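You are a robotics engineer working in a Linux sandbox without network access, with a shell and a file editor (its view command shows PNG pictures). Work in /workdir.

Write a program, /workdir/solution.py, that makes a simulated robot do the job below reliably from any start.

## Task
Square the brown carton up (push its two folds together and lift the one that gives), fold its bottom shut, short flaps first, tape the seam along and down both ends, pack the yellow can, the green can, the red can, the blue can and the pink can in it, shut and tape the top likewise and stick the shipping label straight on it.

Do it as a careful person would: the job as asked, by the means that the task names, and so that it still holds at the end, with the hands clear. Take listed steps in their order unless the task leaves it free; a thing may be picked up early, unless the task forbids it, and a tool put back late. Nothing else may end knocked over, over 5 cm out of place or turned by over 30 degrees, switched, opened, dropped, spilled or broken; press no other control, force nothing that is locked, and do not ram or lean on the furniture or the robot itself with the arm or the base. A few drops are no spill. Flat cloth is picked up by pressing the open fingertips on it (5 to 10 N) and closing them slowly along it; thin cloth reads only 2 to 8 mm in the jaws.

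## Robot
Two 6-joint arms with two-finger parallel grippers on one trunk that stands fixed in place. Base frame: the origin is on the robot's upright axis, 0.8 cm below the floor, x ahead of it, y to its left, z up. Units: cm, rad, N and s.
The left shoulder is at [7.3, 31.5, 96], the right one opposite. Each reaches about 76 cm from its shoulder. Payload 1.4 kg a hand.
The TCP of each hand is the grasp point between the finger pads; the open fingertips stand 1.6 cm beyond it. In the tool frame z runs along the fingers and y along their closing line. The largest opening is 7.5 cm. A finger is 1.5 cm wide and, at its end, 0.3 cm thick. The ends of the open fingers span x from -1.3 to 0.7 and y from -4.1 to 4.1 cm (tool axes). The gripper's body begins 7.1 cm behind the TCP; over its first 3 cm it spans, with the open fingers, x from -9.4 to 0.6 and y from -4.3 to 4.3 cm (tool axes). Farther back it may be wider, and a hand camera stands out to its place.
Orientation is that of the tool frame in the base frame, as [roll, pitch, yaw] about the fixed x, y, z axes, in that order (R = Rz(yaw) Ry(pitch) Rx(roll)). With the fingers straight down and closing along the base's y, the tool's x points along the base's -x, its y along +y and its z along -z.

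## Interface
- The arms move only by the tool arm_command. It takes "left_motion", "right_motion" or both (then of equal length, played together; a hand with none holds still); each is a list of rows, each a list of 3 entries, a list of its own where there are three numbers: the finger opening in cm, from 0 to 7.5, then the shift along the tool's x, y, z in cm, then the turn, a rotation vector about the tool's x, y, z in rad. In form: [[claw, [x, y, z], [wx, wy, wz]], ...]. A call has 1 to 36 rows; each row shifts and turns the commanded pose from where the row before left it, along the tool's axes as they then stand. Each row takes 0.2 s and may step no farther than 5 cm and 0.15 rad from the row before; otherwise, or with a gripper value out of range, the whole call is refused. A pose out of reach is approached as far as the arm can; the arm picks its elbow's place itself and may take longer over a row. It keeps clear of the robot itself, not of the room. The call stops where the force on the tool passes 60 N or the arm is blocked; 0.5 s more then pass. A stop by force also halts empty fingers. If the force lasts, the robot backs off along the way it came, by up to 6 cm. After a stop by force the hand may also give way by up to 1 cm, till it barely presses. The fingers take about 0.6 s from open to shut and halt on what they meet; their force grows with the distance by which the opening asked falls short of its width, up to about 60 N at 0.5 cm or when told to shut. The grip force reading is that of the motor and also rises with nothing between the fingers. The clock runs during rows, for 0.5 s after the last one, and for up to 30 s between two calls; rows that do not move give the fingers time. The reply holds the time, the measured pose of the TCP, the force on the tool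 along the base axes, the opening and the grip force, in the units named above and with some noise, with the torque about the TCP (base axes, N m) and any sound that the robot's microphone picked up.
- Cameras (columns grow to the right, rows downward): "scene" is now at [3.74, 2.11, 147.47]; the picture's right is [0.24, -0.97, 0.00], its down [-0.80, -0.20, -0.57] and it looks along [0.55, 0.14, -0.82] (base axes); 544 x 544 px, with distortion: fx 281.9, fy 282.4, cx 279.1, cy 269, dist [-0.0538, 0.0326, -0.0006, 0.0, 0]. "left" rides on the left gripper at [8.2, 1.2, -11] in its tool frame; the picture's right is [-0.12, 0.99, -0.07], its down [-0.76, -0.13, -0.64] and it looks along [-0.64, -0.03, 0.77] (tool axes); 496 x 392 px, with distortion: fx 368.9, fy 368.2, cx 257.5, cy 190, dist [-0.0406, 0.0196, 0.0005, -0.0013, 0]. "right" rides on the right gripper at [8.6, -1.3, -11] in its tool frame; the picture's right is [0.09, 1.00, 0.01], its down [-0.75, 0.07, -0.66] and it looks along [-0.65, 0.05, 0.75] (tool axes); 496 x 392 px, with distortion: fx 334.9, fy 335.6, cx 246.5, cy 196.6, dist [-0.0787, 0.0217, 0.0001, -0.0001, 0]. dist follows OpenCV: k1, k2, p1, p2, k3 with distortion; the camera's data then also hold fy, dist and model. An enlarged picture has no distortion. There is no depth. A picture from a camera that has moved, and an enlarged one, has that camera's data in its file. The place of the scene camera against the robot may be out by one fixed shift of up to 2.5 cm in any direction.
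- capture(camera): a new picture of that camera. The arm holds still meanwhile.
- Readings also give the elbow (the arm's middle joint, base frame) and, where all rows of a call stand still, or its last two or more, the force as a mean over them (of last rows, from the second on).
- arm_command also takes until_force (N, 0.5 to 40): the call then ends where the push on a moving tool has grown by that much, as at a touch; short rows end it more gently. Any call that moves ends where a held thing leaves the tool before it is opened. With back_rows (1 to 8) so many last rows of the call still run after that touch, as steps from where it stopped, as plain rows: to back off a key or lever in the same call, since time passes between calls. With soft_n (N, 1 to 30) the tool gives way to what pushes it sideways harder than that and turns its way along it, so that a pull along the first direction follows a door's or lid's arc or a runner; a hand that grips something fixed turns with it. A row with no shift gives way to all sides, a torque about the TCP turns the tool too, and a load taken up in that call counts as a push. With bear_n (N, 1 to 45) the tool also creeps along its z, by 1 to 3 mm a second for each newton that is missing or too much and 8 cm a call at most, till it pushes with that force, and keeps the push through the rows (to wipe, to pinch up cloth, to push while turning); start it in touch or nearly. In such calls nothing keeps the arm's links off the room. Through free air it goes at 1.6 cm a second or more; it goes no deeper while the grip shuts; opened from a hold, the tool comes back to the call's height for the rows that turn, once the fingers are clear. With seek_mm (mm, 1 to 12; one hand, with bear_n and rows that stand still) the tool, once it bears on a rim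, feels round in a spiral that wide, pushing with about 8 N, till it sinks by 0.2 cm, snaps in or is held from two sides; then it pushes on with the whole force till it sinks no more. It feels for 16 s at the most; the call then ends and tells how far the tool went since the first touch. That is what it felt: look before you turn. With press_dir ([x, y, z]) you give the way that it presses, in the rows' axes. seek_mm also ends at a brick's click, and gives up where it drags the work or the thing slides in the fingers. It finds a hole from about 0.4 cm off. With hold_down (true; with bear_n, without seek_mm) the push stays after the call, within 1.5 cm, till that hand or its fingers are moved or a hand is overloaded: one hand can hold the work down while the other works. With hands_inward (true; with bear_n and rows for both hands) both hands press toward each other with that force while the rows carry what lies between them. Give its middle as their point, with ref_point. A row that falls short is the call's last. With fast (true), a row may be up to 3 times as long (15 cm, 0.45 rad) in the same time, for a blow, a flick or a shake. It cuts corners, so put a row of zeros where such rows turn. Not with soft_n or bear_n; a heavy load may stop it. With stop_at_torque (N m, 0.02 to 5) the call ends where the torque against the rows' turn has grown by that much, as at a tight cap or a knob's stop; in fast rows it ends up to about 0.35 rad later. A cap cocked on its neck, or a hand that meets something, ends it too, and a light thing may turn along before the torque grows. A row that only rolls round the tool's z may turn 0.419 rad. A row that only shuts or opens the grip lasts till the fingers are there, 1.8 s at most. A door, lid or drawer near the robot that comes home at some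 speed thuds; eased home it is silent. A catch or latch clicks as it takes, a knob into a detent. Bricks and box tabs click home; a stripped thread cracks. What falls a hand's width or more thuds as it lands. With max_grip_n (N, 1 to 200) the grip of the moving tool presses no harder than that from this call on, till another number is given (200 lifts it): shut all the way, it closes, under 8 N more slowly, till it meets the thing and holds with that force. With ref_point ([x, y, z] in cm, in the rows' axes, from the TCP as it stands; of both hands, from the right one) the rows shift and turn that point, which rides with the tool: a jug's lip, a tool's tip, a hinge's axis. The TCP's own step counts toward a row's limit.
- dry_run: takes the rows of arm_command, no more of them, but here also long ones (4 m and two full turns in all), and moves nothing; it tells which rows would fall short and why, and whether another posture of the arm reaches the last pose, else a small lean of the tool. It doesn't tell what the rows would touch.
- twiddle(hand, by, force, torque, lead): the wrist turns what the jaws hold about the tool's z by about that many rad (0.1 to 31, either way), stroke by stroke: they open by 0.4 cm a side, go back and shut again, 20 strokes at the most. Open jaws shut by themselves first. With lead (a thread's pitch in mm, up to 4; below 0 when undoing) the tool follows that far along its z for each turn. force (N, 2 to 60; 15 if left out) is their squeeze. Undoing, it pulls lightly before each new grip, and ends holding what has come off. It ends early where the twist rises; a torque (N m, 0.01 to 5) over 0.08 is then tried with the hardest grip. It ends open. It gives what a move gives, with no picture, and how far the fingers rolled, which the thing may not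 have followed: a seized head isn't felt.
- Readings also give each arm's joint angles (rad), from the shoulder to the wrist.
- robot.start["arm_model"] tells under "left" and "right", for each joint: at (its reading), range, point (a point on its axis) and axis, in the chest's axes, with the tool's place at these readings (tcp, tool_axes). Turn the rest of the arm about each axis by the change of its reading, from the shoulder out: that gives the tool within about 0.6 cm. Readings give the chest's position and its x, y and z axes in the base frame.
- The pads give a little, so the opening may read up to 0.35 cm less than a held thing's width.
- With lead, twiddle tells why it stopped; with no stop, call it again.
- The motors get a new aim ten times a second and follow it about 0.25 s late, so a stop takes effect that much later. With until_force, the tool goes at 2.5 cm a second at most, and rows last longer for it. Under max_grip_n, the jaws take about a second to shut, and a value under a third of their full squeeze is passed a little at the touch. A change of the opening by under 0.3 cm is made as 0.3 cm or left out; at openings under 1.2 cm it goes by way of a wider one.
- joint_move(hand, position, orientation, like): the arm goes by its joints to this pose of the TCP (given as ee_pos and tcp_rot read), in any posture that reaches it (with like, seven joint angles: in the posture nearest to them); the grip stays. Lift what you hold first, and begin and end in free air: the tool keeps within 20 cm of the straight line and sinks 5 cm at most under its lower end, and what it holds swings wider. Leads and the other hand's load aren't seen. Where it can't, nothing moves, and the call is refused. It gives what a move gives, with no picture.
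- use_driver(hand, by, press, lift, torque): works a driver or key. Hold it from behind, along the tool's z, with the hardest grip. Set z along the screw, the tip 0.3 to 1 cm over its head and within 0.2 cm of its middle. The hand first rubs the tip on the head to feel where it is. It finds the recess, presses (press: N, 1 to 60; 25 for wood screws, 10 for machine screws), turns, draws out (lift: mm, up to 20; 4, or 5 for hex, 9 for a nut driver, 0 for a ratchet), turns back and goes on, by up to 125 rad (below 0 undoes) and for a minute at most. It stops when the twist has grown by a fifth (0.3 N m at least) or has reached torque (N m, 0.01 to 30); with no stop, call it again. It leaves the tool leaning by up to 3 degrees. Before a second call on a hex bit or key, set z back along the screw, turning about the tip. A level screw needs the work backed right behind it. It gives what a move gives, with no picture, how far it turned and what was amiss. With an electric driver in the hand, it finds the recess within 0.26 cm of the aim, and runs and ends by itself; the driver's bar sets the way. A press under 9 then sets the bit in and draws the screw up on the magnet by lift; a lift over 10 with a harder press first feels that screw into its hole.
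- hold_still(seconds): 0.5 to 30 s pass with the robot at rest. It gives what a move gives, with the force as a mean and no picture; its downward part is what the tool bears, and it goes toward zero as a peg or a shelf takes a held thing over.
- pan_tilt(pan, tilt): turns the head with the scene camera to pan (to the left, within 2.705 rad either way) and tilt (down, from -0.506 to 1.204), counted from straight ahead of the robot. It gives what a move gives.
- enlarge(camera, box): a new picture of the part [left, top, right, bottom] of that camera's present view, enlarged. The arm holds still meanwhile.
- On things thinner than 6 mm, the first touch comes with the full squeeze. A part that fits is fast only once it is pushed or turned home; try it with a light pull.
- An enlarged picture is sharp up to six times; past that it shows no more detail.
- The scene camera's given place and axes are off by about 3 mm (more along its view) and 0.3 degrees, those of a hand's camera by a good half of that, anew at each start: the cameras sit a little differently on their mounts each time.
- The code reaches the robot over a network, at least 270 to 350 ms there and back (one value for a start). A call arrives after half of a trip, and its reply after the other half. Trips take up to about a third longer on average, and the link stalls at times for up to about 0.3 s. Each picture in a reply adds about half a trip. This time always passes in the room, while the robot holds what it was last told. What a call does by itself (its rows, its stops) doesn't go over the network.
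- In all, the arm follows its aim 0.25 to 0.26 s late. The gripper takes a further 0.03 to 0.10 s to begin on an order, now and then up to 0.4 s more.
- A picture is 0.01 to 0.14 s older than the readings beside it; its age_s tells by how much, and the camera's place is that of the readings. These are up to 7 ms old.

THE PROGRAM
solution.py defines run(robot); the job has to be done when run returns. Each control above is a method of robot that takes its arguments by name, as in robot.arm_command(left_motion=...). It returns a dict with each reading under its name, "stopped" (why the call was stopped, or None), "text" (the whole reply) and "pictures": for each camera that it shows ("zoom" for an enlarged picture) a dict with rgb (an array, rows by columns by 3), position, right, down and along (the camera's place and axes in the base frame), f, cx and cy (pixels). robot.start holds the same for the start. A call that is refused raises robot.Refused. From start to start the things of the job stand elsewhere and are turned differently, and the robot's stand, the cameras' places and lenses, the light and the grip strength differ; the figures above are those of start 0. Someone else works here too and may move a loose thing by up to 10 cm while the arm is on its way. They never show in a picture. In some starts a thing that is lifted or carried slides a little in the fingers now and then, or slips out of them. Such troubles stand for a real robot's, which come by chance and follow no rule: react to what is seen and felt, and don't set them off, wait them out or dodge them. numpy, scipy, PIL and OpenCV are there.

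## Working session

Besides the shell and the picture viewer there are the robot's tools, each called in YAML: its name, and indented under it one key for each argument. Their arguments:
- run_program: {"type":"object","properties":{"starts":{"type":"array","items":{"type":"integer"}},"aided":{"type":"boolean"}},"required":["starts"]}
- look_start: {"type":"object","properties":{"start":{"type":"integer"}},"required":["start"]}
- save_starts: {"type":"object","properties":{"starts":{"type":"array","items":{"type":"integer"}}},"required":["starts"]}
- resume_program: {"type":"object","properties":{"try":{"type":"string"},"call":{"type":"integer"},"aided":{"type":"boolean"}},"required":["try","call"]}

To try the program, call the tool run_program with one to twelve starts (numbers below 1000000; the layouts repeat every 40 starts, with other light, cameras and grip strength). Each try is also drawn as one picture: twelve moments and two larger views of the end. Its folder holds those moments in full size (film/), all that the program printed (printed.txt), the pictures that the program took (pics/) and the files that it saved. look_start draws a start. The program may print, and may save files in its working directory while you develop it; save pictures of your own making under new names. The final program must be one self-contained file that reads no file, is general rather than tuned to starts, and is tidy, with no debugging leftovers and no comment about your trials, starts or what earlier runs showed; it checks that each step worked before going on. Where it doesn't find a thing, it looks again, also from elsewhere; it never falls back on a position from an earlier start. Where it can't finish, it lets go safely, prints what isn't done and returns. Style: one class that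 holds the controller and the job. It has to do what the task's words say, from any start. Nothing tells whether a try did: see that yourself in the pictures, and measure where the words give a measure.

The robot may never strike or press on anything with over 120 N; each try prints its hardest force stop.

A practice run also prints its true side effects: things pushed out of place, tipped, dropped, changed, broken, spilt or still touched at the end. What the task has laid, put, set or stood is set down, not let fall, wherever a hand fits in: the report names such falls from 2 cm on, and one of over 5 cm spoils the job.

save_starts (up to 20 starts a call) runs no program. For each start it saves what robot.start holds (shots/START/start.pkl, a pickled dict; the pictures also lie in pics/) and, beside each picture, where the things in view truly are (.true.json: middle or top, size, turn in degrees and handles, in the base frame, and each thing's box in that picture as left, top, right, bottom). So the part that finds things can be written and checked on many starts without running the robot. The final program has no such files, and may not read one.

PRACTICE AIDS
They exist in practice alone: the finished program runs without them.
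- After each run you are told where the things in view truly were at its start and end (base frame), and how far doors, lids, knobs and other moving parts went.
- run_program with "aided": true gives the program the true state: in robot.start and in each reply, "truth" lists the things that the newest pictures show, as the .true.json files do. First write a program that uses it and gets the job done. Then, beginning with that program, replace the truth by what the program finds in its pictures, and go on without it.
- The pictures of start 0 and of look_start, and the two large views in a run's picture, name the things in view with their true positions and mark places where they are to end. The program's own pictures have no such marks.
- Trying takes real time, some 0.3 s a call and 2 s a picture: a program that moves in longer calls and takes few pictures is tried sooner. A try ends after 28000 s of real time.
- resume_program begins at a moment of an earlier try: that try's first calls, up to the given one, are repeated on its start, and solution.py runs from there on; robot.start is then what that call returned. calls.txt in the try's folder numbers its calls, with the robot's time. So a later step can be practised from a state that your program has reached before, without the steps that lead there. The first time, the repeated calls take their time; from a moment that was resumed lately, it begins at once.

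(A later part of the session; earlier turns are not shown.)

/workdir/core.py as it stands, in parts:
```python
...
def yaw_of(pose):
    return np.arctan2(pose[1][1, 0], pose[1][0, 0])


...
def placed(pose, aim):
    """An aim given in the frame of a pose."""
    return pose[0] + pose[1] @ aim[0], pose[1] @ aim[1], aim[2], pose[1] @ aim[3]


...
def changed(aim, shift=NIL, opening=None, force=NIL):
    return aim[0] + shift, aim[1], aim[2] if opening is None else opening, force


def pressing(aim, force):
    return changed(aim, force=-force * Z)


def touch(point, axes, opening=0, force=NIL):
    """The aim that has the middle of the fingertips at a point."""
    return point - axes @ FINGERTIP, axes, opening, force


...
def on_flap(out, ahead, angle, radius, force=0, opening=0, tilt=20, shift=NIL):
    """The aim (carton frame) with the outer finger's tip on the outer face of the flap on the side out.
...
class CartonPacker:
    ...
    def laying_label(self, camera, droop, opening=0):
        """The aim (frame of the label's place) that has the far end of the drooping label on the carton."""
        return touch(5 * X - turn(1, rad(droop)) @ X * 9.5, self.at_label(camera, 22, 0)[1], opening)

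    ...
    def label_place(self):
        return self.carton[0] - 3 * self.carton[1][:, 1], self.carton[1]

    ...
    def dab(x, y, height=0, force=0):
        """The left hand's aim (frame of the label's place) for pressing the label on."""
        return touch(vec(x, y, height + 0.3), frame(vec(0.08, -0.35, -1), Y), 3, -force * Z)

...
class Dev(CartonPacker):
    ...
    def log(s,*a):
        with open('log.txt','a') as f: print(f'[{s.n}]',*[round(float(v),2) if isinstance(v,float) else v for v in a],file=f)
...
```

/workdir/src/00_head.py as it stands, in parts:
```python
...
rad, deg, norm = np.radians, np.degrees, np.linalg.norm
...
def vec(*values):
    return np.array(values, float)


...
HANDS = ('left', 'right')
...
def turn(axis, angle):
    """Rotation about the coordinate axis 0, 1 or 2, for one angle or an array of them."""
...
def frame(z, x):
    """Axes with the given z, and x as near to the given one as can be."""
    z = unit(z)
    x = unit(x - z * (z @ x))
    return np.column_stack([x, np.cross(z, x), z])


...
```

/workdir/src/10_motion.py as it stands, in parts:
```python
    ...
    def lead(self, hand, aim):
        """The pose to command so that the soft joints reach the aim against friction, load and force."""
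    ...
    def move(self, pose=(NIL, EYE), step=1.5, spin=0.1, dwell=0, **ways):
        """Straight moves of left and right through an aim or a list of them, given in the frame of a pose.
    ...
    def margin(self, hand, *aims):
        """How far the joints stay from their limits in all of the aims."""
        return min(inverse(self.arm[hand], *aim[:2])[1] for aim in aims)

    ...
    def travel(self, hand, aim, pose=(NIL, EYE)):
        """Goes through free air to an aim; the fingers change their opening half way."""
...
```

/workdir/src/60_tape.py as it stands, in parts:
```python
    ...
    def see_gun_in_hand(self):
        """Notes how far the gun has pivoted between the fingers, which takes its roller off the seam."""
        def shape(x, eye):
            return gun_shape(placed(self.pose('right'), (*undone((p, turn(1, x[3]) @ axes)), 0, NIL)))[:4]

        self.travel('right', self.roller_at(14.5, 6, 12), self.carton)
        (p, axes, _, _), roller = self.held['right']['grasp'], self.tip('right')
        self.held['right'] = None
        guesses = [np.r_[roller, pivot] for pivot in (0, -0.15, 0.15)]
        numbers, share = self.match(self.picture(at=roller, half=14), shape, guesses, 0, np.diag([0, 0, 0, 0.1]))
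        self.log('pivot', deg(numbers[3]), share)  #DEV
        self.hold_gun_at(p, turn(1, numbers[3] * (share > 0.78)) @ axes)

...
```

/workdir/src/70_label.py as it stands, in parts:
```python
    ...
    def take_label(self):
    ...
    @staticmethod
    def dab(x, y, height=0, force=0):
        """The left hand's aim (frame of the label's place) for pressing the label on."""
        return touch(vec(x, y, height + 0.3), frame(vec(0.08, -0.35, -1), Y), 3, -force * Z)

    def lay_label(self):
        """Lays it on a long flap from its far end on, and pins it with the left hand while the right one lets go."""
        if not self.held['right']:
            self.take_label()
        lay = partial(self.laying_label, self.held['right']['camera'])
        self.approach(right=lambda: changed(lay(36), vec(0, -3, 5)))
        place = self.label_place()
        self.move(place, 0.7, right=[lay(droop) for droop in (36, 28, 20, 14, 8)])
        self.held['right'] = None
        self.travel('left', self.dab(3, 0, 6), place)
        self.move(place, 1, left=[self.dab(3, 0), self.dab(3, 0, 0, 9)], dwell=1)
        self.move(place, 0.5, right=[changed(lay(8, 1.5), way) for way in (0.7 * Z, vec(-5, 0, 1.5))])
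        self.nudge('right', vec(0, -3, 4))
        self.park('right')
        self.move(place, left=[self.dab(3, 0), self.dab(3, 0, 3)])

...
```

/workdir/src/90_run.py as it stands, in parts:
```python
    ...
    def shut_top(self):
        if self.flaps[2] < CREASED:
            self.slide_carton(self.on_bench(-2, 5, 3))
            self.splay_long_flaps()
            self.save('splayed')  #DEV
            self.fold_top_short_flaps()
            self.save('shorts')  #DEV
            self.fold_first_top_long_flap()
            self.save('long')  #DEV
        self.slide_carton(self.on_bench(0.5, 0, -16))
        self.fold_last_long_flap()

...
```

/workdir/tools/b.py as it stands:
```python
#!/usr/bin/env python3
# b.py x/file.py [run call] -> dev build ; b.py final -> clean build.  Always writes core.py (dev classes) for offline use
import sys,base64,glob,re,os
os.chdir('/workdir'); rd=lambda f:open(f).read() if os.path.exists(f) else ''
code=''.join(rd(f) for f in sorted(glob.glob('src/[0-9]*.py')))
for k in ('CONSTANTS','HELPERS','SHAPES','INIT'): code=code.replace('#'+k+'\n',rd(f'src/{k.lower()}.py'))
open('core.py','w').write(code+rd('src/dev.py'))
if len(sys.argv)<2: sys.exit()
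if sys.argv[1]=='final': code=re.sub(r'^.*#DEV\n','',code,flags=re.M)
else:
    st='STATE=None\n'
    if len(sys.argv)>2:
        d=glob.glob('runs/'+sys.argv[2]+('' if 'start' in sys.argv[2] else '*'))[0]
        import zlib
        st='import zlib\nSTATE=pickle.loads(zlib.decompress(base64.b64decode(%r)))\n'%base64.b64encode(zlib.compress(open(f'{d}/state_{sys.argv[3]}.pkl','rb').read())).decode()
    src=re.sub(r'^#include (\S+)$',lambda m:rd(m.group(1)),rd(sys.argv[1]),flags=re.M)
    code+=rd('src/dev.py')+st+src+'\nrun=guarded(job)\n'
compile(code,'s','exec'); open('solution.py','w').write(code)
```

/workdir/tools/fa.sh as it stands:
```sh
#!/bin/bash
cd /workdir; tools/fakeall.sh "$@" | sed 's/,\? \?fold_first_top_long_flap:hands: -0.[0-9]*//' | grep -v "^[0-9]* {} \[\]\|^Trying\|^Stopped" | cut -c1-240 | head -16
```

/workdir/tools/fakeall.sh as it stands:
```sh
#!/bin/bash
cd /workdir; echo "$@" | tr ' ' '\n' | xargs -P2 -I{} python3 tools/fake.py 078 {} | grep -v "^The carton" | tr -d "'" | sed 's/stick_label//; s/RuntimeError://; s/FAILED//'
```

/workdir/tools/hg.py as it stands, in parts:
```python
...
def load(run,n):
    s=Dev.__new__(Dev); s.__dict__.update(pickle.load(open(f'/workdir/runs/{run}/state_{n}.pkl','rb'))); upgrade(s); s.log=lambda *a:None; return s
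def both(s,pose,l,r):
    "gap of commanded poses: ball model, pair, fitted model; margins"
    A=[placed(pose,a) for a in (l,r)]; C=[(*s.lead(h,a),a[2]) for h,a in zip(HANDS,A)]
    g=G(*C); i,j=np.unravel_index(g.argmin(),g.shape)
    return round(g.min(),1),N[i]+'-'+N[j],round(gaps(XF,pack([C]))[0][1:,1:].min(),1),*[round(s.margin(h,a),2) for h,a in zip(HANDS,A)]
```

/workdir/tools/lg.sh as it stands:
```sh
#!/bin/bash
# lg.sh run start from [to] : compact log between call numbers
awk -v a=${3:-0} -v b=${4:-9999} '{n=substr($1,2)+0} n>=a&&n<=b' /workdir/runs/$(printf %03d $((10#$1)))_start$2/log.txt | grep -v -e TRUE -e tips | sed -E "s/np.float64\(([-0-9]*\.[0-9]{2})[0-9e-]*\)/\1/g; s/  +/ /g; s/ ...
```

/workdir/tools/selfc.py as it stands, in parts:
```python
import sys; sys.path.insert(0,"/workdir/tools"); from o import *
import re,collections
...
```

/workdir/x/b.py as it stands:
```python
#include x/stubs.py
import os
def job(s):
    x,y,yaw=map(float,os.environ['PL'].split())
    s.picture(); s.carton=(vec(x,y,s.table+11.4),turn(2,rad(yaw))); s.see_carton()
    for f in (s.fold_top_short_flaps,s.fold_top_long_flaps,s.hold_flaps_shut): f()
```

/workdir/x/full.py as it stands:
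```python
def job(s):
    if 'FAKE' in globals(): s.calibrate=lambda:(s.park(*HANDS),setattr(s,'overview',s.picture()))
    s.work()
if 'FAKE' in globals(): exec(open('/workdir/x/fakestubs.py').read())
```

```bash
cd /workdir; python3 tools/b.py x/full.py; python3 - <<'E' 2>&1 | tail -30 | cut -c1-200
import sys; sys.path.insert(0,"/workdir/tools"); from hg import *
s=load('101_start231',485)
for yaw,y in ((-18,0.3),(22,3),(22,9)):
  s.carton=(vec(41.5,y,84.9),turn(2,rad(yaw))); P=s.label_place()
  for cam in (-1,1):
    print(yaw,y,cam,[tuple(str(v) for v in both(s,P,touch(vec(3,0,.3),frame(vec(lx,ly,-1),c),3,-9*Z),changed(s.laying_label(cam,8,1.5),0.7*Z))[:4]) for lx,ly,c in ((.08,-.35,Y),(0,-.35,Y),(0,-.5,Y),(0,-.35,-X),(0,-.35,Y-X))])
E
```

```text
-18 0.3 -1 [('1.7', 'f2-tip', '1.8', '0.5'), ('2.3', 'f4-f19', '2.6', '0.32'), ('2.9', 'f2-tip', '3.4', '0.44'), ('1.3', 'cam-f2', '2.9', '0.07'), ('1.3', 'elbow-f24', '4.1', '0.08')]
-18 0.3 1 [('1.3', 'f2-tip', '1.3', '0.5'), ('2.5', 'f2-tip', '2.7', '0.32'), ('2.5', 'f2-tip', '2.6', '0.44'), ('3.4', 'cam-tip', '4.9', '0.07'), ('4.8', 'f2-tip', '3.4', '0.08')]
22 3 -1 [('1.1', 'f2-tip', '2.1', '0.75'), ('1.6', 'f2-tip', '2.0', '0.66'), ('1.7', 'f2-tip', '2.3', '0.87'), ('0.9', 'cam-f3', '2.0', '0.71'), ('3.5', 'f2-tip', '2.2', '0.59')]
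22 3 1 [('1.1', 'f2-tip', '1.7', '0.75'), ('2.4', 'f2-tip', '2.4', '0.66'), ('2.4', 'f2-tip', '1.7', '0.87'), ('3.5', 'cam-f1', '4.8', '0.71'), ('3.9', 'b1-tip', '2.4', '0.59')]
22 9 -1 [('1.4', 'f2-tip', '2.5', '0.82'), ('1.9', 'f2-tip', '2.6', '0.73'), ('1.9', 'f2-tip', '2.7', '0.9'), ('1.3', 'cam-f2', '2.6', '0.74'), ('3.9', 'f2-tip', '2.5', '0.7')]
22 9 1 [('1.0', 'f2-tip', '1.6', '0.82'), ('2.3', 'f2-tip', '2.4', '0.73'), ('2.3', 'f2-tip', '1.8', '0.9'), ('3.6', 'cam-f1', '4.9', '0.74'), ('4.0', 'b1-tip', '2.6', '0.7')]
```

```bash
cd /workdir; W=130 tools/lg.sh 101 231 485 504; python3 - <<'E' 2>&1 | tail -30 | cut -c1-200
import sys; sys.path.insert(0,"/workdir/tools"); from hg import *
import glob
for d in sorted(glob.glob('runs/10[01]_*')):
    L=[l for l in open(d+'/log.txt') if 'plan' in l]
    if not L: continue
    n=int(L[0][1:L[0].index(']')]); cam=int(L[0].split()[-2])
    s=load(d[5:],max(int(f.split('_')[-1][:-4]) for f in glob.glob(d+'/state_*'))); P=s.label_place()
    A=[placed(P,a) for a in (s.dab(3,0,0,9),changed(s.laying_label(cam,8,1.5),0.7*Z))]; C=[(*s.lead(h,a),a[2]) for h,a in zip(HANDS,A)]
    g=G(*C); print(d[5:],s.carton[0].round(1),round(deg(yaw_of(s.carton))),cam,[(N[i//len(N)]+'-'+N[i%len(N)],float(g.ravel()[i].round(1))) for i in np.argsort(g.ravel())[:4]])
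E
```

```text
[485] see tape gun [34.3 -37.2 76.3 -55] 0.9 off [-1.2 -0.6 0.4 -0.1]
[485] CP put_gun_back t 1043.2
[485] CP lay_label t 1043.2
[488] see label on its feeder [54.2 -29.7 80.9 21] 0.76 off [-1.5 -0.1 0.4 1]
[488] plan [41.56 0.33 84.85] -17.99 -1 30
[490] see label on its feeder [54.3 -29.7 80.9 20] 0.76 off [-1.4 -0.1 0.4 0.2]
[495] see label [56.7 -29.4 80.9 20] 0.17 off [3.2 0.8 -9.9 -1]
[497] see carton [41.5 0.3 84.9 -18 94 90 90 90 90] 0.26 T bt90 ft90 lt90 lw87 rt90
[503] TEXT right hand out of reach, approached as far as the arm can: row 1 (row 1: the arm would meet the other arm; short by 0.8
[504] TROUBLE a move failed: out of reach
100_start181 [41.9  2.9 85.6] 23 1 [('f2-tip', 0.8), ('f2-tip', 1.9), ('f3-tip', 2.1), ('f1-tip', 2.3)]
100_start182 [41.  -0.1 84.5] -14 -1 [('f2-tip', 2.3), ('f2-tip', 3.2), ('f3-tip', 3.4), ('b1-tip', 3.7)]
100_start183 [40.8  0.3 86. ] -12 -1 [('f2-tip', 0.7), ('f2-tip', 1.8), ('f2-f1', 2.0), ('f3-tip', 2.1)]
100_start184 [41.8  0.1 85.9] -14 -1 [('f2-tip', 0.4), ('f1-tip', 1.5), ('f2-f1', 1.6), ('f2-tip', 1.7)]
100_start186 [42.  -0.3 85.2] -14 -1 [('f2-tip', 1.9), ('f2-tip', 2.6), ('f3-tip', 2.6), ('b1-tip', 3.4)]
100_start189 [41.8  0.1 85.2] -13 -1 [('f2-tip', 0.4), ('f2-tip', 1.5), ('f2-f1', 1.7), ('f1-tip', 1.8)]
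100_start190 [43.9 -0.2 85. ] -15 -1 [('f2-tip', 2.1), ('elbow-wristm', 2.4), ('f2-tip', 3.0), ('f3-tip', 3.3)]
101_start193 [41.1 -0.  85.3] -12 -1 [('f2-tip', 1.0), ('f2-tip', 2.0), ('b1-tip', 2.5), ('f2-f1', 2.6)]
101_start195 [41.6 -0.2 85.8] -12 -1 [('f2-tip', 0.8), ('f2-tip', 1.9), ('b1-tip', 2.4), ('f2-f1', 2.4)]
101_start196 [41.  -0.2 84.7] -11 -1 [('f2-tip', 2.1), ('f2-tip', 3.0), ('f3-tip', 3.2), ('b1-tip', 3.5)]
101_start197 [43.5 -0.1 85.7] -13 -1 [('f2-tip', 0.7), ('f2-tip', 1.9), ('f2-f1', 1.9), ('f1-tip', 1.9)]
101_start199 [43.1  3.2 86.3] 16 1 [('f2-tip', 2.4), ('b1-tip', 2.6), ('f3-tip', 2.8), ('f2-tip', 3.0)]
101_start231 [43.  10.9 84.9] 24 -1 [('f2-tip', 0.8), ('f2-tip', 1.6), ('f3-tip', 2.0), ('b1-tip', 2.1)]
```

```bash
cd /workdir; python3 - <<'E' 2>&1 | tail -30 | cut -c1-200
import sys; sys.path.insert(0,"/workdir/tools"); from hg import *
S=[load('101_start231',485),load('100_start184',max(int(f.split('_')[-1][:-4]) for f in glob.glob('runs/100_start184/state_*')))]
out=[]
for lx,ly,h,py in product((0,.08,.16),(-.35,-.55,-.8),(60,90,120),(0,1.5)):
    r=[]
    for s in S:
      for x,y,yaw in ((41.5,0.3,-19),(44,0,-17),(41,0,-11),(42,3,22),(42,9,22)):
        s.carton=(vec(x,y,85),turn(2,rad(yaw))); P=s.label_place()
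        for cam in (-1,1):
            A=[placed(P,a) for a in (touch(vec(3,py,.3),frame(vec(lx,ly,-1),turn(2,rad(h))@X),3,-9*Z),changed(s.laying_label(cam,8,1.5),0.7*Z))]
            g=G(*[(*s.lead(k,a),a[2]) for k,a in zip(HANDS,A)]); r.append((g[8:,8:].min(),min(g[:8].min(),g[:,:8].min()),s.margin('left',A[0])))
    out.append((lx,ly,h,py,*np.min(r,0).round(2).tolist()))
for o in sorted(out,key=lambda o:-min(o[4]+1,o[5],o[6]*20))[:10]+[o for o in out if o[:4]==(.08,-.35,90,0)]: print(o)
E
```

```text
(0.08, -0.8, 120, 1.5, 2.96, 4.84, 0.36)
(0, -0.8, 90, 1.5, 2.41, 5.62, 0.42)
(0.16, -0.8, 120, 1.5, 2.34, 6.21, 0.53)
(0.08, -0.55, 120, 1.5, 2.02, 3.79, 0.27)
(0.08, -0.8, 120, 0, 2.02, 4.38, 0.34)
(0.08, -0.8, 90, 1.5, 1.79, 6.32, 0.6)
(0, -0.55, 90, 1.5, 1.61, 4.21, 0.29)
(0, -0.8, 60, 1.5, 1.41, 6.74, 0.13)
(0.08, -0.55, 120, 0, 1.35, 3.15, 0.24)
(0, -0.8, 90, 0, 1.34, 4.92, 0.4)
(0.08, -0.35, 90, 0, -0.53, 2.43, 0.3)
```

```bash
cd /workdir; python3 - <<'E'
import sys; sys.path.insert(0,'tools'); from ed import *
sub('70_label.py',"def dab(x, y, height=0, force=0):","def dab(x, y, height=0, force=0, lean=0.35):","vec(0.08, -0.35, -1)","vec(0.08, -lean, -1)",
"""        if not self.held['right']:
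            self.take_label()
        lay = partial(self.laying_label, self.held['right']['camera'])
""","""        if self.label is None:
            return
        if not self.held['right']:
            self.take_label()
        lay, pin = partial(self.laying_label, self.held['right']['camera']), partial(self.dab, 3, 1.5, lean=0.65)
""","""        self.held['right'] = None
        self.travel('left', self.dab(3, 0, 6), place)
        self.move(place, 1, left=[self.dab(3, 0), self.dab(3, 0, 0, 9)], dwell=1)
""","""        self.held['right'] = self.label = None
        self.travel('left', pin(6), place)
        self.move(place, 1, left=[pin(), pin(0, 9)], dwell=1)
""","left=[self.dab(3, 0), self.dab(3, 0, 3)])","left=[pin(), pin(3)])")
E
python3 tools/b.py x/full.py; tools/fa.sh 16 31; cat src/60_tape.py
```

```text
31 {fold_top_short_flaps:hands: -0.26} [] press_label  t 860.4
16 {open_carton:gun handle: -0.54, fold_top_short_flaps:hands: -1.12} [] press_label  t 898.3

    # ------------------------------------------------------------------ taping

    @staticmethod
    def gun_grasp(way):
        """The aim (gun frame) at the handle: 1 is the grasp for taping, -1 has the hand the other way round."""
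        return GUN_GRIP + (way - 1) * 0.7 * X, frame(vec(0.4 - 0.11 * way, 0, -1), way * X), 5.5, NIL

    def way_to_grip_gun(self, pose):
        return 1 if self.margin('right', placed(pose, self.gun_grasp(1))) > -0.15 else -1

    def room_for_gun(self, pose):
        """How far it would lie from the other things and from the table's edge."""
        balls = pose[0] + GUN_BALLS[:, :3] @ pose[1].T, GUN_BALLS[:, 3]
        return min(3, *self.gaps(balls, 'table', *GUN_PARTS).values(), *[self.inside_table(p) - 2 for p in balls[0]])

    def lay_gun_aside(self):
        """Lays it well to the right of the work, pointing the way that suits taping."""
        def cost(pose):
            return (norm(pose[0] - self.gun[0]) + 1.5 * pose[0][1] - 30 * self.room_for_gun(pose)
                    + 300 * max(0.25 - self.margin('right', placed(pose, self.gun_grasp(1))), 0))

        self.grip_gun(self.way_to_grip_gun(self.gun))
        self.gun_home = self.gun_home or self.gun
        places = product(range(28, 50, 3), range(-46, -29, 3), (-80, -95))
        self.put_gun_down(min(((vec(x, y, self.gun[0][2]), turn(2, rad(yaw))) for x, y, yaw in places), key=cost))

    def put_gun_back(self):
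        """Lays it where it was found, or just beside that if the carton stands too close."""
        if self.gun_home:
            self.grip_gun(self.way_to_grip_gun(self.gun_home))
            (x, y, _), axes = self.gun_home
            poses = [(vec(x, y - shift, self.gun[0][2]), axes) for shift in (0, 1.5, 3)]
            self.put_gun_down(max(poses, key=self.room_for_gun))

    def take_gun(self):
        if self.way_to_grip_gun(self.gun) < 0:
            self.lay_gun_aside()
        self.grip_gun(1)

    def crowding(self, aim):
        """By how much the right hand comes too close to the trunk."""
        return np.clip(2.3 - self.gaps(self.balls_at('right', changed(aim, opening=5.5)))[0], 0, 3.2)

    def grip_gun(self, way):
        p, axes, opening, _ = grasp = self.gun_grasp(way)
        for _ in range(4):
            before = self.gun
            aim = p, turn(0, self.crowding(placed(before, grasp)) / 8 * before[1][1, 0]) @ axes, opening, NIL
            self.travel('right', changed(aim, 9 * Z), self.gun)
            self.see_gun('right')
            if apart(self.gun, before) < 2 and self.aim['right'][2] == opening:
                self.move(self.gun, 2, right=[changed(aim, 5 * Z), aim])
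                self.grip(0, 'right')
                if 1.5 < self.opening('right') < 3.2:
                    self.hold_gun_at(p, axes)
                    for part in GUN_PARTS:
                        del self.obstacles[part]
                    self.nudge('right', 12 * Z)
                    return
                self.grip(opening, 'right')
                self.nudge('right', 9 * Z)
        raise RuntimeError('the tape gun could not be gripped')

    def hold_gun_at(self, p, axes):
        """Notes the tool's pose in the gun's frame."""
        self.held['right'] = {'name': 'tape gun', 'grasp': (p, axes, 0, NIL), 'tip': (GUN_ROLLER - p) @ axes, 'weight': 4.5,
                              'middle': (vec(2, -0.5, 0) - p) @ axes,
                              'balls': np.c_[(GUN_BALLS[:, :3] - p) @ axes, GUN_BALLS[:, 3]]}

    def see_gun_in_hand(self):
        """Notes how far the gun has pivoted between the fingers, which takes its roller off the seam."""
        def shape(x, eye):
            return gun_shape(placed(self.pose('right'), (*undone((p, turn(1, x[3]) @ axes)), 0, NIL)))[:4]

        self.travel('right', self.roller_at(14.5, 6, 12), self.carton)
        (p, axes, _, _), roller = self.held['right']['grasp'], self.tip('right')
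        self.held['right'] = None
        guesses = [np.r_[roller, pivot] for pivot in (0, -0.15, 0.15)]
        numbers, share = self.match(self.picture(at=roller, half=14), shape, guesses, 0, np.diag([0, 0, 0, 0.1]))
        self.log('pivot', deg(numbers[3]), share)  #DEV
        self.hold_gun_at(p, turn(1, numbers[3] * (share > 0.78)) @ axes)

    def put_gun_down(self, pose):
        grasp = self.held['right']['grasp']
        self.gun = pose = pose[0] + self.crowding(placed(pose, grasp)) * X, pose[1]
        self.travel('right', changed(grasp, 11 * Z), pose)
        self.move(pose, right=changed(grasp, 1.5 * Z))
        self.move(pose, 0.5, right=changed(grasp, 0.3 * Z))
        self.held['right'] = None
        self.move(pose, right=grasp, dwell=2)
        self.grip(5, 'right')
        self.nudge('right', 9 * Z)
        self.see_gun('right')

    def roller_at(self, x, z, lean, along=0, up=0):
        """The aim (carton frame) with the roller over the seam and the handle leaning toward the robot."""
        axes = turn(1, -rad(lean)) @ np.c_[-Z, X, -Y]
        aim = placed((vec(x, 0, z) - axes @ GUN_ROLLER, axes), self.held['right']['grasp'])
        return changed(aim, force=vec(along, 0, up))

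    def roll(self, *waypoints, step=0.5, dwell=0):
        """Moves the gun while the left hand leans against its push, and gives the roller's x and z."""
        hold, along = self.aim['left'], self.carton[1][:, 0]
        aims = [placed(self.carton, self.roller_at(*waypoint)) for waypoint in waypoints]
        n = len(self.sounds)  #DEV
        self.move(step=step, dwell=dwell, right=aims,
                  left=[changed(hold, force=hold[3] * Z - along * (aim[3] @ along)) for aim in aims])
        x, y, z = (self.tip('right') - self.carton[0]) @ self.carton[1]
        self.log('roll', vec(*waypoints[-1]), 'at', vec(x, y, z), 'F', (self.push('right') @ self.carton[1]).round(), 'lean', round(deg(np.arcsin((self.pose('right')[1] @ self.held['right']['grasp'][1].T)[2, 1]))), 'rips', self.sounds[n:].count('rip'))  #DEV
        return x, z

    @staticmethod
    def across_seam(height, opening, force=0):
        """The left hand's aim with one fingertip on each long flap, at the near end."""
        return touch(vec(-6.5, 0, height + 0.2), frame(0.3 * X - Z, -X), opening, -force * Z)

    def hold_flaps_shut(self):
        self.approach(left=lambda: self.across_seam(8.5, 7.5))
        self.move(self.carton, 1, dwell=3, left=[self.across_seam(*waypoint) for waypoint in (
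            (7, 7.5), (3.6, 7.5), (2, 6.3, 4), (1, 5.7, 8), (0, 5.5, 24), (0, 3, 24))])
        self.expect('the long flaps do not go down', 'left')

    def tape_seam(self):
        """With the flaps held shut: up the far end, along the seam and down the near end, feeling for both edges."""
        def beside_seam(height, force=0):
            return touch(vec(-2, 6.3, height + 0.2), self.long_fork('left', 90)[1], 0, -force * Z)

        self.flaps[:] = 90
        self.see_carton()
        self.travel('right', self.roller_at(14.5, 3, 12), self.carton)
        self.sounds = ''
        self.move(self.carton, right=[self.roller_at(14, -6, 8), self.roller_at(12.4, -6, 8)])
        wall = self.roll((11.5, -6, 8, -6), dwell=2)[0]
        x = wall = self.roll((wall, -5, 8, -5, 1), (wall, -1.5, 14, -4.5, 1), step=0.4)[0]
        for height in np.arange(-1.1, 4, 0.35):
            x, top = self.roll((wall, height, 14, -4.5 if x > wall - 0.3 else -2.5, 0.7), step=0.2)
            if x < wall - 1:
                break
        self.sounds += 'edge '
        top = self.roll((wall - 1.2, top + 0.1, 14))[1]
        self.roll((wall - 1.2, top - 0.1, 14, 0, -5.5))
        top = self.roll((wall - 5.5, top, 3, -1, -6))[1]
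        self.move(left=[changed(self.aim['left']), changed(self.aim['left'], self.carton[1] @ vec(-2, 2, 2.5))])
        self.move(self.carton, left=[changed(beside_seam(3), vec(-4, 1, 0)), beside_seam(3), beside_seam(0), beside_seam(0, 20)])
        self.snap('hold2', self.carton[0], 16)  #DEV
        top = self.roll((0, top, 20, -1, -6), (-7, top, 38, -1, -6), (-9.5, top, 43, -1, -4.5), step=0.6)[1]
        for place in np.arange(-10.2, -16, -0.5):
            x, z = self.roll((place, top, 45, -0.5, np.interp(place, (-11.7, -10.7), (-2.7, -4))), step=0.25)
            if z < top - 0.7:
                break
        x = self.roll((x, top - 1.5, 50, 0, -1), (x, top - 1.7, 54, 4, -1), step=0.4)[0]
        self.sounds += 'edge '
        self.cut_tape(*self.roll((x, top - 6.2, 54, 4.5, -1.5), step=0.4))
        self.move(self.carton, left=[beside_seam(0), beside_seam(7)])
        self.log('sounds', self.sounds)  #DEV
        if not re.search(WHOLE_STRIP, self.sounds):
            raise RuntimeError('the tape did not run from end to end')

    def cut_tape(self, x, z):
        """Tips the blade onto the tape, and takes the gun off the carton."""
        self.roll((x, z, 40, 5), (x - 0.5, z - 0.3, 28, 5), dwell=1)
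        self.roll((x - 3, z, 30), (x - 3.5, 7, 30), step=1.5)
        self.snap('cut', self.carton[0], 16)  #DEV
```

```bash
cd /workdir; V="fold_top_short_flaps" tools/fakeall.sh 16 | cut -c1-170; python3 /tmp/sc.py | head -12 | cut -c1-100; python3 - <<'E' 2>&1 | tail -30 | cut -c1-220
import sys; sys.path.insert(0,"/workdir/tools"); from hg import *
s=load('101_start216',458)
near=lambda angle, radius=5.4, force=0, tilt=25: on_flap(-X, 0.45 * Y, angle, radius, force, 4, tilt)
far=lambda angle, radius=5.3, force=0: on_flap(X, -0.3 * Y, angle, radius, force, 4, np.clip(angle / 5, 0, 12) - radius)
bridge=lambda angle: on_flap(X, -0.55 * Y, angle, 6.9, 0, 7.5, 0, 2.5 * Y)
right=lambda angle, radius=None, force=0:on_flap(-Y, 0.25 * X, angle, radius or np.interp(angle, (60, 90), (5.5, 5)), force, 3.2,np.interp(angle, (70, 90), (50, 38)))
P=[(far(-12,9.5),near(-12,9.5)),(far(-24,3.2),near(-14)),(changed(far(0,3),force=-6*X),near(20,force=6)),(changed(far(0,3),force=-4*X),near(50,force=6)),(far(0,3),near(100,force=6)),(far(-16,5.5),pressing(near(100,5),17)),(far(50,force=6),pressing(near(100,5),17)),(far(100,force=6),pressing(near(100,5),17)),(pressing(bridge(100),17),pressing(near(100,5,0,40),7)),(pressing(bridge(100),17),right(92,force=6))]
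for x,y,yaw in ((39,5,3),(41.5,5,3),(41.5,3,6),(41.5,2,9),(41.5,5,9),(39,3,6),(39,3,9)):
    s.carton=(vec(x,y,s.carton[0][2]),turn(2,rad(yaw))); R=[both(s,s.carton,*p) for p in P]
    print(x,y,yaw,*['%.1f %s'%r[:2] for r in R],min(r[3] for r in R),min(r[4] for r in R))
E
```

```text
   fold_top_short_flaps self.approach(left=lambda: far(-12, 9.5), right=lambda: near hands -1.12 [1. 7.] 13 [3.7, 3.2, 2.6, 2.2, 1.8, 1.3, 0.9, 0.5, 0.2, -0.2, -0.5, -0.8
   fold_top_short_flaps self.move(self.carton, left=[far(-24, 3.2), far(min(self.fla hands -0.92 [1. 7.] 6 [-0.9, -0.9, -0.8, -0.8, -0.8, -0.3]
   fold_top_short_flaps self.crease(right, 0, near, down, 0.18) hands -0.26 [1. 7.] 5 [-0.3, -0.1, 0.2, 0.5, 0.8]
16 {open_carton:gun handle: -0.54, fold_top_short_flaps:hands: -1.12, fold_first_top_long_flap:hands: -0.8} [] press_label  t 898.3
39 5 3 -0.6 f4-wristm 0.3 f4-wristm 0.8 f4-wristm 3.3 f4-wristm 8.3 f4-wristm 11.0 f4-wristm 5.8 f2-wristm 7.8 b1-wristm 3.4 f3-f3 5.7 b2-b1 0.23 0.84
41.5 5 3 -0.3 f4-wristm -0.8 f4-wristm 0.0 f4-wristm 2.3 f4-wristm 6.6 f4-wristm 8.6 f4-wristm 5.6 f2-wristm 7.6 b1-wristm 3.5 f3-f3 5.6 b2-b1 0.04 0.89
41.5 3 6 2.0 f4-wristm 1.3 f4-wristm 1.7 f4-wristm 3.1 f14-wristm 7.2 f4-wristm 10.1 f4-wristm 5.4 f2-wristm 7.4 b1-wristm 3.6 f3-f3 5.8 b2-b1 -0.02 0.78
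41.5 2 9 3.7 f4-wristm 3.0 f4-wristm 2.5 f2-tip 3.3 f2-f1 8.2 f4-wristm 11.5 f4-wristm 5.2 f2-wristm 7.2 b1-wristm 3.8 f3-f3 5.9 b2-b1 -0.03 0.72
41.5 5 9 2.1 f4-wristm 1.7 f4-wristm 2.4 f4-wristm 3.4 f2-f1 8.6 f4-wristm 10.7 f4-wristm 5.2 f2-wristm 7.2 b1-wristm 3.7 f3-f3 5.8 b2-b1 0.09 0.83
39 3 6 2.0 f4-wristm 2.0 f4-wristm 2.3 f4-wristm 3.4 f2-f1 9.0 f4-wristm 11.3 f4-wristm 5.6 f2-wristm 7.6 b1-wristm 3.6 f3-f3 5.9 b2-b1 0.17 0.73
39 3 9 3.4 f4-wristm 3.2 f4-wristm 2.5 f2-tip 3.3 f2-f1 9.2 b1-wristm 12.1 b1-wristm 5.4 f2-wristm 7.4 b1-wristm 3.7 f3-f3 6.0 b2-b1 0.2 0.7Traceback (most recent call last):
  File "/tmp/sc.py", line 16, in <module>
    g=G(l,r); i,j=np.unravel_index(g.argmin(),g.shape); S[tuple(sorted((N[i],N[j])))].append(g.min())
                                                                             ~^^^
IndexError: list index out of range
```

```bash
cd /workdir; sed -i 's/self.on_bench(-2, 5, 3)/self.on_bench(-2, 5.5, 7)/' src/90_run.py; python3 tools/b.py x/full.py; tools/fa.sh 16 0 1 3 4 5 6 7 8 9 10 11 12
```

```text
16 {open_carton:gun handle: -0.54, fold_top_short_flaps:hands: -0.1} [] press_label  t 910.95
1 {go_to_can:body: -0.16, take_can:body: -1.02} [] press_label  t 864.75
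3 {stand_carton_up:body: -0.29} [] press_label  t 873.6
```

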